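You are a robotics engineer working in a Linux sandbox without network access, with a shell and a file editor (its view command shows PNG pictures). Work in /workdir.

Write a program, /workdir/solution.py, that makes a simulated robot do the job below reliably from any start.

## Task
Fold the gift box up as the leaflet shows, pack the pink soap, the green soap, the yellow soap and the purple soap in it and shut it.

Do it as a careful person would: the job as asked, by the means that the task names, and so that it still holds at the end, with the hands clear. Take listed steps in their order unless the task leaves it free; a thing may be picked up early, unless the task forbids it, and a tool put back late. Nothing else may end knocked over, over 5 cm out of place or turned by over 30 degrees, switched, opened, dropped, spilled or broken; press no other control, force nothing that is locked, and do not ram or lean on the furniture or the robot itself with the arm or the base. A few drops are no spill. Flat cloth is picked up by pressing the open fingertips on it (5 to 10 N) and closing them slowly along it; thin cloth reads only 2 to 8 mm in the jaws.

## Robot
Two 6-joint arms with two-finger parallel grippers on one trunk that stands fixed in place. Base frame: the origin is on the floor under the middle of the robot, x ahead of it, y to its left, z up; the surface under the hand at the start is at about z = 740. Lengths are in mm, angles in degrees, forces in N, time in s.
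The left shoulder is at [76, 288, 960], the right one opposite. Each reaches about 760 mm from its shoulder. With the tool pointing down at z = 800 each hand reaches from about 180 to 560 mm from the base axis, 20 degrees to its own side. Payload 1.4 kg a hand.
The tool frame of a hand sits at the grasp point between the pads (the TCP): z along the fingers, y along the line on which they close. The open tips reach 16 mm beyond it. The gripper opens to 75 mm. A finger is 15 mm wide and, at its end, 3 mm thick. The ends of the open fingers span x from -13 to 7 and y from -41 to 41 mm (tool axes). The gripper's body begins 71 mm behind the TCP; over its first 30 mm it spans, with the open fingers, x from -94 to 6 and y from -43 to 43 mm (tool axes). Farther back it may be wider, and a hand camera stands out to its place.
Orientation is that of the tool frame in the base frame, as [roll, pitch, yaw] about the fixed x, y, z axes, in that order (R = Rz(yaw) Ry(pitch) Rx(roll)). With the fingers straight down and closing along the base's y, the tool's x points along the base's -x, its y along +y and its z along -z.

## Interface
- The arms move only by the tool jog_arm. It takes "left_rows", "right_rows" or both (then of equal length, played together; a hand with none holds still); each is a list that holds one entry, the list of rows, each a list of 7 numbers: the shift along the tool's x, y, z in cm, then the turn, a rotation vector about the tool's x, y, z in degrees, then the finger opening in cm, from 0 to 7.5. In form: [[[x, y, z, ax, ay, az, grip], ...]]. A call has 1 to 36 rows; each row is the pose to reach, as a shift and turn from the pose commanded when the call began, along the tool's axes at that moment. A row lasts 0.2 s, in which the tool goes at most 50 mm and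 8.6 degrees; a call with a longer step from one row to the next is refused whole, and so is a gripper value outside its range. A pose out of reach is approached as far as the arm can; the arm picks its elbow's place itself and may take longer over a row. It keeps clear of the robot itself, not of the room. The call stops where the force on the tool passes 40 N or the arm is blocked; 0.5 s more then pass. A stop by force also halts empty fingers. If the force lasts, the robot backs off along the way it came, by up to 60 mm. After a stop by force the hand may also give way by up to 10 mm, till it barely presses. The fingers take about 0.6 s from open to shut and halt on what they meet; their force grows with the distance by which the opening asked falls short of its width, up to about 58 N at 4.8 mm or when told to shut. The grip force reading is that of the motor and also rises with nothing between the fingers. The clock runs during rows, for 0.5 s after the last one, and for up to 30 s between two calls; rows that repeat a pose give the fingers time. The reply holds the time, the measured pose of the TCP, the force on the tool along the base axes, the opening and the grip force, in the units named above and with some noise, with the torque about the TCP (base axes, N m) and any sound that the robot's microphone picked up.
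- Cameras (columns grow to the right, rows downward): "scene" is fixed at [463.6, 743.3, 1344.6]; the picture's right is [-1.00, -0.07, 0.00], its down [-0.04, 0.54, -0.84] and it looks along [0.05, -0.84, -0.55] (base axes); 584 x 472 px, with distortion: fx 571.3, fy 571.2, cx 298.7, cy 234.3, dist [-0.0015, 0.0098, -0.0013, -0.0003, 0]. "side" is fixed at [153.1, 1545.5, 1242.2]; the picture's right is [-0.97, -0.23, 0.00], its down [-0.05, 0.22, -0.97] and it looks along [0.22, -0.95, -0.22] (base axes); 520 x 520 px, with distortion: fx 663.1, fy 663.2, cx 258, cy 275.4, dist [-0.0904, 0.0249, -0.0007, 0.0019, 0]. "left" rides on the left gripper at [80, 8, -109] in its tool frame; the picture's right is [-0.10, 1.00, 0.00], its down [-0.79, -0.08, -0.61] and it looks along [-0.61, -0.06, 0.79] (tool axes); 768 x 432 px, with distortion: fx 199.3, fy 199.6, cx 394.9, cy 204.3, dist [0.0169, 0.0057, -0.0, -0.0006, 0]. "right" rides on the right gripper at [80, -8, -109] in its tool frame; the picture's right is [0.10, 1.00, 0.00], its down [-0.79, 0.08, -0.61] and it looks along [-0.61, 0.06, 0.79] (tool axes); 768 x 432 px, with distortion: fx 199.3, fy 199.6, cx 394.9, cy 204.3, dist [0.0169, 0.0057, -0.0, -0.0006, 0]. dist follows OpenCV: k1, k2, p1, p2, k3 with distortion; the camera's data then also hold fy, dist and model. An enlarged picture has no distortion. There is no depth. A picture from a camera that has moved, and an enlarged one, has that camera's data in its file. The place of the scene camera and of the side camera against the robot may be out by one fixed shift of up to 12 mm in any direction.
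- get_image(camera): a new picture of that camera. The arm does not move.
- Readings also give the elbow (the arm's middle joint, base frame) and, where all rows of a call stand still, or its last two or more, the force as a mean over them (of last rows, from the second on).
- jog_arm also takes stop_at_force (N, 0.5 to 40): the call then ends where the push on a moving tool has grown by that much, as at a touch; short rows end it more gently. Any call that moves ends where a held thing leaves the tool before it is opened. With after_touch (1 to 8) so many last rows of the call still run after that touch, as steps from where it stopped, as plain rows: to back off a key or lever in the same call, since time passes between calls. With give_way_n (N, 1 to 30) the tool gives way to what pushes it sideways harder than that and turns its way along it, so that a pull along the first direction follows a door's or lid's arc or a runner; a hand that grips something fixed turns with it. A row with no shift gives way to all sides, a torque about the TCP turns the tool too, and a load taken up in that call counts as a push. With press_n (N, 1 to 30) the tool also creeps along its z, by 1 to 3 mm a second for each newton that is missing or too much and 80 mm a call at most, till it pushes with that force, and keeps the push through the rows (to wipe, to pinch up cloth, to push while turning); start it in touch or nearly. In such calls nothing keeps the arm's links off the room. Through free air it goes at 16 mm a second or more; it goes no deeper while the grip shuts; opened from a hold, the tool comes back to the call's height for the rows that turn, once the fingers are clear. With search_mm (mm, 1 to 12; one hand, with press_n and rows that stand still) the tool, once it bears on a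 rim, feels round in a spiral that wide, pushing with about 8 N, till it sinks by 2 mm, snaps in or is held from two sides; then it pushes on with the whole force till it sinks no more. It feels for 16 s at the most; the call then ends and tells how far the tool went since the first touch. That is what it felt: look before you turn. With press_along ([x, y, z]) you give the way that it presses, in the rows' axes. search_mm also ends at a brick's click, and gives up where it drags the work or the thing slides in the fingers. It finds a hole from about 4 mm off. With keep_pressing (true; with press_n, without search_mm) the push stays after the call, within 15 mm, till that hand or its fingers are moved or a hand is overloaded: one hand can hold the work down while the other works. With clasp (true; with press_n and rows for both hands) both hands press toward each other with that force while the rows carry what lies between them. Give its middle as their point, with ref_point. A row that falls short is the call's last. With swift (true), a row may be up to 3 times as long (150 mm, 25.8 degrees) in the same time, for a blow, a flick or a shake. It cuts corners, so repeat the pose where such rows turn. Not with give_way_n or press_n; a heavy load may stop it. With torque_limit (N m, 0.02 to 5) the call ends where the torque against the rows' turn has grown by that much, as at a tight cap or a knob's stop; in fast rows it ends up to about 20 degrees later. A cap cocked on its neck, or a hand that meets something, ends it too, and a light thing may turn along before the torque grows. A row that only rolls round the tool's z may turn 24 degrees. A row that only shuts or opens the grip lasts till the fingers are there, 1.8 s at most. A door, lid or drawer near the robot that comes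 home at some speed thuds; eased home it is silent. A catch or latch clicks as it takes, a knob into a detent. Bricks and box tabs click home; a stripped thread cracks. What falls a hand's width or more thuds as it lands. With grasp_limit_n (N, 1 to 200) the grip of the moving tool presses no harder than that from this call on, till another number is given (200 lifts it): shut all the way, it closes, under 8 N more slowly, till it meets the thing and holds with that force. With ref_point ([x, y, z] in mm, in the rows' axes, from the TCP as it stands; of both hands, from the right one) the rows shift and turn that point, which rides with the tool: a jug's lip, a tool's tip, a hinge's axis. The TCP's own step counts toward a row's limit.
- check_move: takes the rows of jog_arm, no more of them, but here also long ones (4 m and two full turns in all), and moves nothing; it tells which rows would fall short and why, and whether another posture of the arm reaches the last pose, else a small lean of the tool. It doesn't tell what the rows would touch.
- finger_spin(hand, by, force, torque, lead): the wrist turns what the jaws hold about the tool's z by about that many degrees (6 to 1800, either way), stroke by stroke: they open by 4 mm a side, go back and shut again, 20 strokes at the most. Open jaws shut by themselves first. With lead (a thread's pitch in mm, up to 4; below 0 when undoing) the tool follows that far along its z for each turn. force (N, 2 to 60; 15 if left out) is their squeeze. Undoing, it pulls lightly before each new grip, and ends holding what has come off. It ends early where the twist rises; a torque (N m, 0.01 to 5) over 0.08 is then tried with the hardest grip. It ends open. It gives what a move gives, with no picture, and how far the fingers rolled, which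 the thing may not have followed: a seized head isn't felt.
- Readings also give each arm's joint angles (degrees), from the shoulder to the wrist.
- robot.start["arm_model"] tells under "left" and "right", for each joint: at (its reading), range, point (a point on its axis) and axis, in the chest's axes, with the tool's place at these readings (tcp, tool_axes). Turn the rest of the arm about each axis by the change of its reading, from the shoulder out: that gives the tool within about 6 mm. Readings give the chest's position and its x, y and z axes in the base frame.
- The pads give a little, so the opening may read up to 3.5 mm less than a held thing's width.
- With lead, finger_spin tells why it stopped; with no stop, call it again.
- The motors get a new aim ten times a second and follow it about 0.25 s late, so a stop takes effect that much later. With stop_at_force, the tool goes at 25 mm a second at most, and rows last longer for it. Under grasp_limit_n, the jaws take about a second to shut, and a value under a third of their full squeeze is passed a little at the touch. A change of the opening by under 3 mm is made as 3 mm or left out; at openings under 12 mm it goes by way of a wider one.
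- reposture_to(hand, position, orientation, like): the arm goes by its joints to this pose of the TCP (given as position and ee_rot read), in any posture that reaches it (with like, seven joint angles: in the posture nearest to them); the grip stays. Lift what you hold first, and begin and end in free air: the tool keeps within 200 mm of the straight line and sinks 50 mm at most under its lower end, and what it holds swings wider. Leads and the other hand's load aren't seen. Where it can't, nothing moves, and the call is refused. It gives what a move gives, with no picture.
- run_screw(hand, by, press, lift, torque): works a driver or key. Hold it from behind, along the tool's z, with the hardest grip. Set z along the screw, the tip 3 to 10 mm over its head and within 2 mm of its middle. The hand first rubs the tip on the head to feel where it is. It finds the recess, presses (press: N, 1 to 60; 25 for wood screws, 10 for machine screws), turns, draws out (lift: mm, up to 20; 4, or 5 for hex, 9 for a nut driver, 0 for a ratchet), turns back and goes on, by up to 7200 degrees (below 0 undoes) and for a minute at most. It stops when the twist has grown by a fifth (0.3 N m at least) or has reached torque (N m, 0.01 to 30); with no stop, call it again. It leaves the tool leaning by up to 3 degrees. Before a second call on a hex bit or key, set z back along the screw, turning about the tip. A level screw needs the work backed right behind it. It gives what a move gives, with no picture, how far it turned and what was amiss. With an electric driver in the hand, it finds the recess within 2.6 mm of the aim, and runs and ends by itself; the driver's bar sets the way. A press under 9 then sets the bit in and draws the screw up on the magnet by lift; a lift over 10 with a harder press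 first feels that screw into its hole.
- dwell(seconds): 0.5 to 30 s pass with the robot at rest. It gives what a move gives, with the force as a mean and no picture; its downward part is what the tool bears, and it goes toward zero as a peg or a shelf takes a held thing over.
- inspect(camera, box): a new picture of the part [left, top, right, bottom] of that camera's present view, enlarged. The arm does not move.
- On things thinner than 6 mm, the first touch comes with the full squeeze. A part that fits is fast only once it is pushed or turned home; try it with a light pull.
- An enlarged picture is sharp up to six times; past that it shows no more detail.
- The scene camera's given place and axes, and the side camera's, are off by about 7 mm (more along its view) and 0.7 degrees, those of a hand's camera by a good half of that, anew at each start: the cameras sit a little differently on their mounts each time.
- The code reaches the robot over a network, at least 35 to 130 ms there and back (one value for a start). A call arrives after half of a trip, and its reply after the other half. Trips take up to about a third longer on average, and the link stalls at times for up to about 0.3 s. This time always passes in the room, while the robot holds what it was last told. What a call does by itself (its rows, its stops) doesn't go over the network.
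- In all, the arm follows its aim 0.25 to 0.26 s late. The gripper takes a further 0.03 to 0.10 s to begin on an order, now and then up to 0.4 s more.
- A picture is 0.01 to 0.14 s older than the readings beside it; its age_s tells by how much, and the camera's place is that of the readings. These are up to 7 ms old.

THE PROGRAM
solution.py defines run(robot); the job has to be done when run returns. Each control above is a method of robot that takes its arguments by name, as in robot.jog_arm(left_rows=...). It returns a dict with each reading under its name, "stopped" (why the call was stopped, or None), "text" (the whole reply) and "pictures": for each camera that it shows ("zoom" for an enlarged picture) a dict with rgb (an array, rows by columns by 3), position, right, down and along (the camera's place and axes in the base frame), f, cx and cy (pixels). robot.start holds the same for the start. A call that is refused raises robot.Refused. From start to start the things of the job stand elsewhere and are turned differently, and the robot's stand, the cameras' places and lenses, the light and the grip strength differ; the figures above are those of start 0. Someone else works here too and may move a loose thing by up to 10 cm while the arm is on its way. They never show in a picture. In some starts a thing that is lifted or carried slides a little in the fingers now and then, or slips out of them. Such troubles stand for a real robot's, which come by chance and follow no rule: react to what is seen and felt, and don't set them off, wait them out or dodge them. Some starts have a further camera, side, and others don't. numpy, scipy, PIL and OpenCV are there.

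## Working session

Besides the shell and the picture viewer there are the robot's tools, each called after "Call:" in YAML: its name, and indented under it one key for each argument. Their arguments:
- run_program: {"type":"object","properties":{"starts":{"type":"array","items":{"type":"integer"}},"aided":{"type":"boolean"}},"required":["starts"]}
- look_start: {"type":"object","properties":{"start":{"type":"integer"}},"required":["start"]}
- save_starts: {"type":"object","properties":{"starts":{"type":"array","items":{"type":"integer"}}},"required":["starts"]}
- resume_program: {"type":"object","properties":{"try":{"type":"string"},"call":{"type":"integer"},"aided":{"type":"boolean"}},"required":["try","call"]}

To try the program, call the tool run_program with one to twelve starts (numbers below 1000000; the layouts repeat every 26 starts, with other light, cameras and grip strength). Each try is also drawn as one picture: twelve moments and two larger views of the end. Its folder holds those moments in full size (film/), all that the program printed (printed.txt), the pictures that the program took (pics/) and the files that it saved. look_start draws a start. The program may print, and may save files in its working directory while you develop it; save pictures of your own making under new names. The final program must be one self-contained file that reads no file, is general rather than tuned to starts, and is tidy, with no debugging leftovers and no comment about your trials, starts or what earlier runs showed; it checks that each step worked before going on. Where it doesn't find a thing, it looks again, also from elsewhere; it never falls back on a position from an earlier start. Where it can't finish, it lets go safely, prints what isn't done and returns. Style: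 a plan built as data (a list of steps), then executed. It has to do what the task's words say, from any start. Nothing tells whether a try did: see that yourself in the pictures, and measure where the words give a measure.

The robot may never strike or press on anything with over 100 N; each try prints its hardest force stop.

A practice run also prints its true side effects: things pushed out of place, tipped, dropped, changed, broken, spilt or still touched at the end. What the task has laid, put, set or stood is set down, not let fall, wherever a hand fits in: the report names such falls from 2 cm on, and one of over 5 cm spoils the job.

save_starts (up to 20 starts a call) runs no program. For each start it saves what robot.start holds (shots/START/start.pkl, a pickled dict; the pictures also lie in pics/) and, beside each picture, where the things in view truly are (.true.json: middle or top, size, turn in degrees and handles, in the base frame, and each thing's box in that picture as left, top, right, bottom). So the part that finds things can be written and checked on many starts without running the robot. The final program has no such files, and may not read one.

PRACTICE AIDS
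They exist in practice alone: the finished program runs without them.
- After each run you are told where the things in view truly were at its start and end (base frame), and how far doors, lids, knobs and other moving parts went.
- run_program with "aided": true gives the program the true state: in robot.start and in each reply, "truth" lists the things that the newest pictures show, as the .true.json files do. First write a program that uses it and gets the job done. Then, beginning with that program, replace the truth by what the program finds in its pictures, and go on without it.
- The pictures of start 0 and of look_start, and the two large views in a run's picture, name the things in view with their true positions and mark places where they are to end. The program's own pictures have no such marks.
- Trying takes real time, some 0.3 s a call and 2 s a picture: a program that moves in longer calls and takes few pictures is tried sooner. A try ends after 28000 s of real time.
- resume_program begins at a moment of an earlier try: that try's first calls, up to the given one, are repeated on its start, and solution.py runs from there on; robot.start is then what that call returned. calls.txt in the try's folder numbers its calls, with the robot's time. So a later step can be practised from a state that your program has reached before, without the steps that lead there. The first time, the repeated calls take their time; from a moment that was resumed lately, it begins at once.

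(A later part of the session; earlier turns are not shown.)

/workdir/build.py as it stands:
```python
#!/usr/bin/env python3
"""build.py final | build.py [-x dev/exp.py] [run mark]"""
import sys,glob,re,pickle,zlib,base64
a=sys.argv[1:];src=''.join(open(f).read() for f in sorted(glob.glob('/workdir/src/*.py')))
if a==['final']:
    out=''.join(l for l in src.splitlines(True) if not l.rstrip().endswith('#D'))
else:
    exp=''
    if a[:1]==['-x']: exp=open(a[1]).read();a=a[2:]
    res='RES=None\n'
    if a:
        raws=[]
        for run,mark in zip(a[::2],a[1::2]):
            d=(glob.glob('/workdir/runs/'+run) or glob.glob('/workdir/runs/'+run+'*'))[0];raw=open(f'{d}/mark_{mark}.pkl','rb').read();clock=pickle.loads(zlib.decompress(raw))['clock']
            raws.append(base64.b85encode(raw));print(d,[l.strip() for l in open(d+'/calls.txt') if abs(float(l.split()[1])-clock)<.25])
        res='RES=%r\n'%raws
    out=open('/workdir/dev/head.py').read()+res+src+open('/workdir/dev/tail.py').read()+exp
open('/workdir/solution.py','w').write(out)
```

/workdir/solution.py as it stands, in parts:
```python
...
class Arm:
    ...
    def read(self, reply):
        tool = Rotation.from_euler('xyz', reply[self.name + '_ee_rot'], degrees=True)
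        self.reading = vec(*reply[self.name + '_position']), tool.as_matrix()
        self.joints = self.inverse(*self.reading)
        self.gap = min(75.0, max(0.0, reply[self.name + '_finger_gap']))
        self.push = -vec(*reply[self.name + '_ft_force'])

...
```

```bash
cd /workdir && sed -n '361,$p' src/h_folding.py
```

```text
            detail = x * sign_of(side), closing, tilt
            ways.append(Way(0.1 * abs(tilt) + 0.05 * abs(x), aims_of(*detail), detail))
        options.append((ways, side_ways(box, side, (22, 6), (-30, -15, 0),
                                        lambda grip: [above(grip, lift), grip.but(force=-20 * UP)])))
    return options


class FrontWall(Step):
    """Raise the front wall.

    The hand behind lifts the box by a side, so that the other can get a fingertip under
    the card, and then holds it down.
    """
    loose = [[{'front wall': wall, 'wall top': top, 'inner wall': inner}
              for wall in np.arange(2, 91, 8.0)
              for top, inner in ((3, 3), (25, 10), (50, 12), (55, 38), (46, 62), (80, 99), (90, 89))
              if wall > 85 or top + inner < 160]]

    def __str__(self):
        return 'raise the front wall'

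    def done(self, work):
        return work.box.angles['front wall'] > 35

    @staticmethod
    def under(x, closing, tilt):
        low = leaning(-90, 40, closing, tilt)
        return [Aim(vec(x, -183, 10), low), Aim(vec(x, -153, 9), low), Aim(vec(x, -149, 14), low, force=Y + UP)]

    def options(self, work):
        def aims(*detail):
            low = self.under(*detail)[0]
            return [above(low, 40), low, raising(*detail, 50), raising(*detail, 91)]

        return front_options(work.box, aims, (15, 45), 38)

    def act(self, work, lifter, holder):
        detail = lifter.way.detail
        under = self.under(*detail)
        grip = take_side(work, holder)
        holder.follow(above(grip, 38))
        lifter.follow(*under[:2])
        lifter.follow_with(holder, [grip, grip.but(force=-20 * UP)], under[2], step=8)
        dev.note('under', lifter, ROLLED)  #D
        lifter.follow(*(raising(*detail, wall) for wall in range(21, 92, 10)), step=8)
        work.wait(2)
        dev.note('up', lifter, ROLLED)  #D
        back = [raising(*detail, wall, off) for wall, off in ((80, 1), (65, 1), (48, 8))]
        lifter.follow(*back, back[-1].shifted(-25 * Y))
        holder.let_go()
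        work.box = work.box.bent({'front wall': 50.0, 'wall top': 2.0, 'inner wall': 2.0})


@dataclass(frozen=True)
class Roll(Step):
    """Roll the end of the front wall in over the ears, while the other hand holds a side.

    At the end the roll is squeezed and the hand rocked toward the lid, which drags the
    inner wall down and its tabs into their slots.
    """
    loose = FrontWall.loose

    def __str__(self):
        return 'roll the front wall over the ears'

    def done(self, work):
        hopeful = work.clicks or work.tries[Lock()] < work.tries[self]
        return hopeful and is_rolled(work.box)

    def righting(self, box, x, closing, tilt):
        """The aims that stand the wall upright and bring its end level, by how curled that is."""
        wall = min(box.angles['front wall'], 70)
        if curl_of(box) < 70:
            near = raising(x, closing, tilt, wall, 12)
            pushes = [raising(x, closing, tilt, wall + (91 - wall) * part) for part in np.linspace(0, 1, 5)]
            pushes[:2] = [aim.but(force=aim.force * part) for aim, part in zip(pushes, (0.2, 0.6))]
            curling = self.curling(x, closing, tilt)[:3]
            return [aim.but(gap=curling[0].gap, at=curling[0].at)
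                    for aim in (near.shifted(-12 * Y), near, *pushes)] + curling
        low = np.clip(48 * cos_sin(wall)[1] - 6, 8, 30)
        return [Aim(vec(x, y, z), leaning(-90, lean, closing, tilt), gap,
                    TIP - Y * cos_sin(closing)[1] * gap / 2, push * Y)
                for y, z, lean, gap, push in (
                    (-122, low + 45, 38, 75, 0), (-122, low, 38, 75, 0), (-104, low, 38, 75, 0),
                    (-88, 30, 38, 75, 2), (-75, 37, 38, 75, 3), (-63, 41, 38, 75, 5),
                    (-63, 41, 38, 45, 5), (-63, 37, 25, 42, 5))]

    def curling(self, x, closing, tilt):
        """The aims that roll the card in with the inner finger, while the outer backs the wall."""
        aims = []
        for curl, lean, spare, push in ((40, 30, 15, 7), (65, 28, 15, 7), (90, 25, 18, 7), (105, 20, 6, 7),
                                        (120, 15, 0, 7), (135, 10, -3, 7), (150, 5, -3, 0)):
            turn, origin = panel_frame(roll_folds(90, curl), 'inner wall')
            point = origin + turn @ vec(x, np.interp(curl, [40, 90], [-143, -146]), -CARD / 2)
            gap = 45 if curl < 80 else (point[1] + 63) / cos_sin(lean)[0]
            tip = TIP + Y * cos_sin(closing)[1] * (gap + max(0, spare)) / 2
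            aims.append(Aim(point, leaning(-90, lean, closing, tilt), gap + spare, tip,
                            push * (turn[:, 2] if curl <= 100 else -UP)))
        return aims

    @staticmethod
    def squeezing(x, closing, tilt, lean, press=0.0, torque=0.0):
        """The roll between the fingers, with the hand rocked toward the lid."""
        return Aim(vec(x, -58.3 - 0.18 * lean, 28), leaning(90, lean, closing, tilt),
                   force=-UP * press, torque=-X * torque)

    def options(self, work):
        def aims(*detail):
            first = self.righting(work.box, *detail)
            return [*first[:2], first[-4], first[-3], first[-1], self.curling(*detail)[5],
                    self.squeezing(*detail, 9, 16, 1.5)]

        return front_options(work.box, aims, (0, -25), 0)

    def act(self, work, roller, holder):
        holder.follow(take_side(work, holder).but(force=-20 * UP))
        roller.follow(*self.righting(work.box, *roller.way.detail), step=8)
        dev.tab('90', roller)  #D
        if norm(roller.arm.actual().point - roller.arm.aim.point) > 22:
            raise Setback('the finger has slipped off the card')
        with suppress(Slip):
            roller.follow(*self.curling(*roller.way.detail)[3:], step=4, grasp_limit_n=25)
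        dev.tab('curled', roller)  #D
        shut = False
        for _ in range(6):
            shut = self.squeeze(roller, 0 if shut else 8) and self.rock(work, roller)
            if work.clicks >= 2:
                break
        roller.follow(above(self.squeezing(*roller.way.detail, 0).but(gap=28), 45), grasp_limit_n=200)
        dev.tab('out', roller)  #D
        holder.let_go()
        work.box = work.box.bent({'front wall': 90.0, 'wall top': 80.0, 'inner wall': 99.0})

    def squeeze(self, hand, lean):
        """Shut the roll, with an upward pull that lifts its tabs over the base. Tells if it shut."""
        aims = [self.squeezing(*hand.way.detail, lean * part, -2).shifted(-4 * UP) for part in (1, 0.5, 0, 0, 0)]
        with suppress(Slip):
            hand.follow(aims[0].unloaded().but(gap=26).shifted(Y * lean / 2), step=4)
        with suppress(Slip):
            hand.follow(*aims[1:], grasp_limit_n=200)
        dev.tab('shut', hand)  #D
        if not 6 < hand.arm.gap < 30:
            raise Setback('the roll is not between the fingers')
        return hand.arm.gap < 12

    def rock(self, work, hand):
        """Rock the squeezed roll toward the lid; then open the fingers and stand them upright."""
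        def squeezing(*values):
            return self.squeezing(*hand.way.detail, *values)

        frame = hand.frame
        hand.tie(squeezing(0))
        hand.follow(squeezing(0, 16))
        torque = 0.3 + 0.062 * np.clip(TABLE + RIM - hand.arm.actual().point[2], 12, 30)
        for lean in (6, 9, 12):
            rocked = squeezing(lean, 16, torque)
            hand.follow(rocked, rocked, turn=2)
            dev.tab('rocked %d' % lean, hand)  #D
            if work.clicks >= 2:
                break
        hand.follow(rocked.but(force=ZERO))
        hand.follow(*[rocked.but(force=ZERO, torque=rocked.torque * part, gap=28) for part in (1, 0.7, 0)])
        dev.tab('opened', hand)  #D
        hand.frame = frame
        hand.follow(squeezing(0).but(gap=28))
        return True


@dataclass(frozen=True)
class Lock(Step):
    """Press the roll home; both of its tabs must have clicked into their slots."""
    loose = Roll.loose

    def __str__(self):
        return 'click the tabs into their slots'

    def done(self, work):
        wanted = 2 if work.tries[self] < 3 else 1
        return work.tries[self] and work.clicks >= wanted and Roll().done(work)

    def options(self, work):
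        x = (0, 45, -45)[work.tries[self] % 3] if work.clicks else 0
        tips = [standing(vec(x, -57, RIM), leaning(toward, lean, closing), 26)
                for closing in (0, 180) for toward, lean in ((90, 5), (0, 10), (180, 10), (-90, 10))]
        return [([Way(0, [above(tip, 25), tip], (tip,)) for tip in tips],)] if Roll().done(work) else []

    def act(self, work, hand):
        tip, = hand.way.detail
        hand.press(tip)
        work.wait(1)
        dev.tab('pressed', hand)  #D
        hand.let_go(0)
        work.box = work.box.bent({'wall top': 88.0, 'inner wall': 91.0})


class BackWall(Step):
    """Raise the back wall.

    The hand in front tips the box by its front wall, so that the other can get a
    fingertip under the lid, and then holds it down.
    """
    loose = [[{'back wall': wall, 'lid': lid} for wall in np.arange(1, 62, 6.0) for lid in np.arange(1, 62, 6.0)]]

    def __str__(self):
        return 'raise the back wall'

    def done(self, work):
        return work.box.angles['back wall'] > 30

    @staticmethod
    def grips(closing, tilt):
        """The front wall held as the box lies, and with the box tipped forward."""
        grip = front_grip(0, closing, tilt)
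        pivot, turn = -63 * Y, rot(14 * X)
        return grip, grip.placed(pivot - turn @ pivot + 3 * UP, turn)

    @staticmethod
    def strokes(box, closing, tilt):
        """The aims that go under the lid, and those that raise it, ever nearer to its crease."""
        low = leaning(90, 40, closing, tilt)
        under = [Aim(vec(0, 250, 10), low), Aim(vec(0, 206, 10), low),
                 Aim(vec(0, 203, 16), low, force=UP - Y)]
        up = []
        for wall in np.linspace(14, 86, 7):
            lid = min(9 + wall / 12 + 1.3 * box.angles['lid'], 75)
            out, push = (np.interp(wall + lid, [23, 50, 79, 102], values)
                         for values in ([92, 80, 42, 26], [1.5, 2, 2.5, 3.5]))
            up.append(touching({'back wall': wall, 'lid': lid}, 'lid', (0, 109.6 + out), low, push))
        return under, up

    def options(self, work):
        holds, lifts = [], []
        for detail in TILTS:
            (grip, tipped), (under, up) = self.grips(*detail), self.strokes(work.box, *detail)
            aims = [grip.but(gap=35).drawn_back(50), grip.but(force=-10 * UP), tipped]
            holds.append(Way(0.2 * abs(detail[1]), aims, detail))
            aims = [above(under[0], 70).shifted(25 * Y), up[3], under[0], up[-1]]
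            lifts.append(Way(0.2 * abs(detail[1]), aims, detail))
        return [(holds, lifts)]

    def act(self, work, holder, lifter):
        grip, tipped = self.grips(*holder.way.detail)
        under, up = self.strokes(work.box, *lifter.way.detail)
        holder.grasp(grip)
        holder.follow(tipped)
        lifter.follow(under[0].shifted(25 * Y), *under[:2])
        lifter.follow_with(holder, [grip, grip.but(force=-10 * UP)], under[2], step=8)
        lifter.follow(*up, step=8)
        work.wait(3)
        dev.note('up', lifter, LIDDED)  #D
        lifter.follow(up[-2].unloaded(), up[-3].unloaded(), up[-3].unloaded().shifted(90 * Y), step=10)
        holder.let_go()
        work.box = work.box.bent({'back wall': 45.0, 'lid': 10.0})


class Shut(Step):
    """Bring the lid over, tuck its flap in behind the front wall and press it home.

    The hand in front first holds the box and then pushes on the flap. The hand behind
    ends with both fingertips on the lid, the rear one holding the box down.
    """
    loose = [[{'back wall': wall, 'lid': lid, 'flap': 86.0 if wall + lid > 160 else 62.0}
              for wall in np.arange(38, 91, 10.0) for lid in np.arange(4, 95, 8.0)]]
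    WALL, SPAN = 87, 62.0

    def __str__(self):
        return 'shut the lid'

    def done(self, work):
        return work.box.angles['back wall'] + work.box.angles['lid'] > 175

    def raised(self, slope):
        return {'back wall': self.WALL, 'lid': 180 - self.WALL - slope}

    def tucking(self, closing, tilt):
        """The aim that holds the box, and those that push the flap in as the lid sinks."""
        axes = leaning(-90, 45, closing, tilt)
        pushes = [touching({**self.raised(slope), 'flap': flap}, 'flap', (0, 222.6 + out), axes, push, off)
                  for slope, flap, out, push, off in (
                      (28, 57, 26, 0, 12), (28, 60, 26, 0.5, 0), (28, 80, 26, 3, 0),
                      (27, 103, 27, 5.5, 0), (21, 101, 25, 5.8, 0), (14, 99, 21, 6.5, 0))]
        return Aim(vec(0, -58, RIM + 1), axes, force=2 * Y - 12 * UP), pushes

    def astride(self, closing, tilt, slope, pull, press, push):
        """Both tips on the lid: the rear one pulls and presses, the other pushes on the lid."""
        turn, origin = panel_frame(self.raised(slope), 'lid')
        tip = TIP + Y * cos_sin(closing)[1] * (self.SPAN / 2 + 1.2)
        return Aim(origin + turn @ vec(0, 118.2, -CARD / 2), leaning(90, slope, closing, tilt),
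                   self.SPAN, tip, turn[:, 2] * push - Y * pull - UP * press,
                   np.cross(turn[:, 1] * (self.SPAN + 2.4), turn[:, 2] * push) / 1000)

    def swinging(self, box, closing, tilt):
        """The aims that swing the lid over the box with one tip, and set the other on it."""
        aims = []
        for wall, lid, lean, push, off in (
                (min(45, box.angles['back wall']), 8, 60, 0, 15), (55, 14, 56, 1, 0),
                (70, 24, 48, 1.7, 0), (82, 36, 40, 2, 0), (87, 50, 32, 2.3, 0), (87, 64, 26, 2.5, 0)):
            turn, origin = panel_frame({'back wall': wall, 'lid': lid}, 'lid')
            tip = TIP - Y * cos_sin(closing)[1] * (self.SPAN / 2 + 1.2)
            aims.append(Aim(origin + turn @ vec(0, 120.6 + self.SPAN, -CARD / 2 - off),
                            leaning(90, lean, closing, tilt), self.SPAN, tip, push * turn[:, 2]))
        return [aims[0].shifted(30 * Y), *aims,
                self.astride(closing, tilt, 28, 0, 3, 2), self.astride(closing, tilt, 28, 0, 9, 1)]

    def options(self, work):
        tucks, swings = [], []
        for detail in TILTS:
            (hold, pushes), aims = self.tucking(*detail), self.swinging(work.box, *detail)
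            tucks.append(Way(0.2 * abs(detail[1]), [above(hold, 25), hold, pushes[0], pushes[3]], detail))
            aims = [*aims[:2], aims[4], aims[-1], self.astride(*detail, 0, 0, 4, 7)]
            if abs(detail[1]) <= 10:
                swings.append(Way(0.5 * abs(detail[1]), aims, detail))
        return [(tucks, swings)]

    def act(self, work, tucker, closer):
        def astride(*values):
            return self.astride(*closer.way.detail, *values)

        hold, pushes = self.tucking(*tucker.way.detail)
        tucker.press(hold)
        closer.follow(*self.swinging(work.box, *closer.way.detail), step=8)
        dev.note('swung', closer, LIDDED)  #D
        tucker.follow(hold.unloaded(), hold.unloaded().shifted(vec(0, -35, 2)),
                      pushes[0].shifted(vec(0, -25, -5)), pushes[0])
        for push, slope in zip(pushes[1:], (28, 28, 27, 21, 14)):
            tucker.follow_with(closer, [astride(slope, 0.6 * push.force[1], 9, 1.5)], push, step=5)
            dev.note('push', tucker, LIDDED)  #D
        away = [pushes[-1].unloaded().shifted(shift) for shift in (vec(0, -4, 1), vec(0, -50, 30))]
        tucker.follow_with(closer, [astride(13, 0, 9, 3)] * 2, *away, step=8)
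        dev.note('out', closer, LIDDED)  #D
        closer.follow(astride(6, 0, 6, 5), astride(0, 0, 4, 7), step=4, turn=2)
        work.wait(3)
        dev.note('home', closer, LIDDED)  #D
        closer.let_go(self.SPAN)
        work.box = work.box.bent({'back wall': 88.0, 'lid': 92.0, 'flap': 86.0})
```

```bash
cd /workdir && ./build.py && grep -c "" solution.py && grep -n "_full\|\[:99" solution.py; python3 -c "
import ast;ast.parse(open('solution.py').read())"; rm -rf pics/* 2>/dev/null; df -h . | tail -1
```

```text
2542
/dev/vda        252G  9.1G   73G  12% /
```

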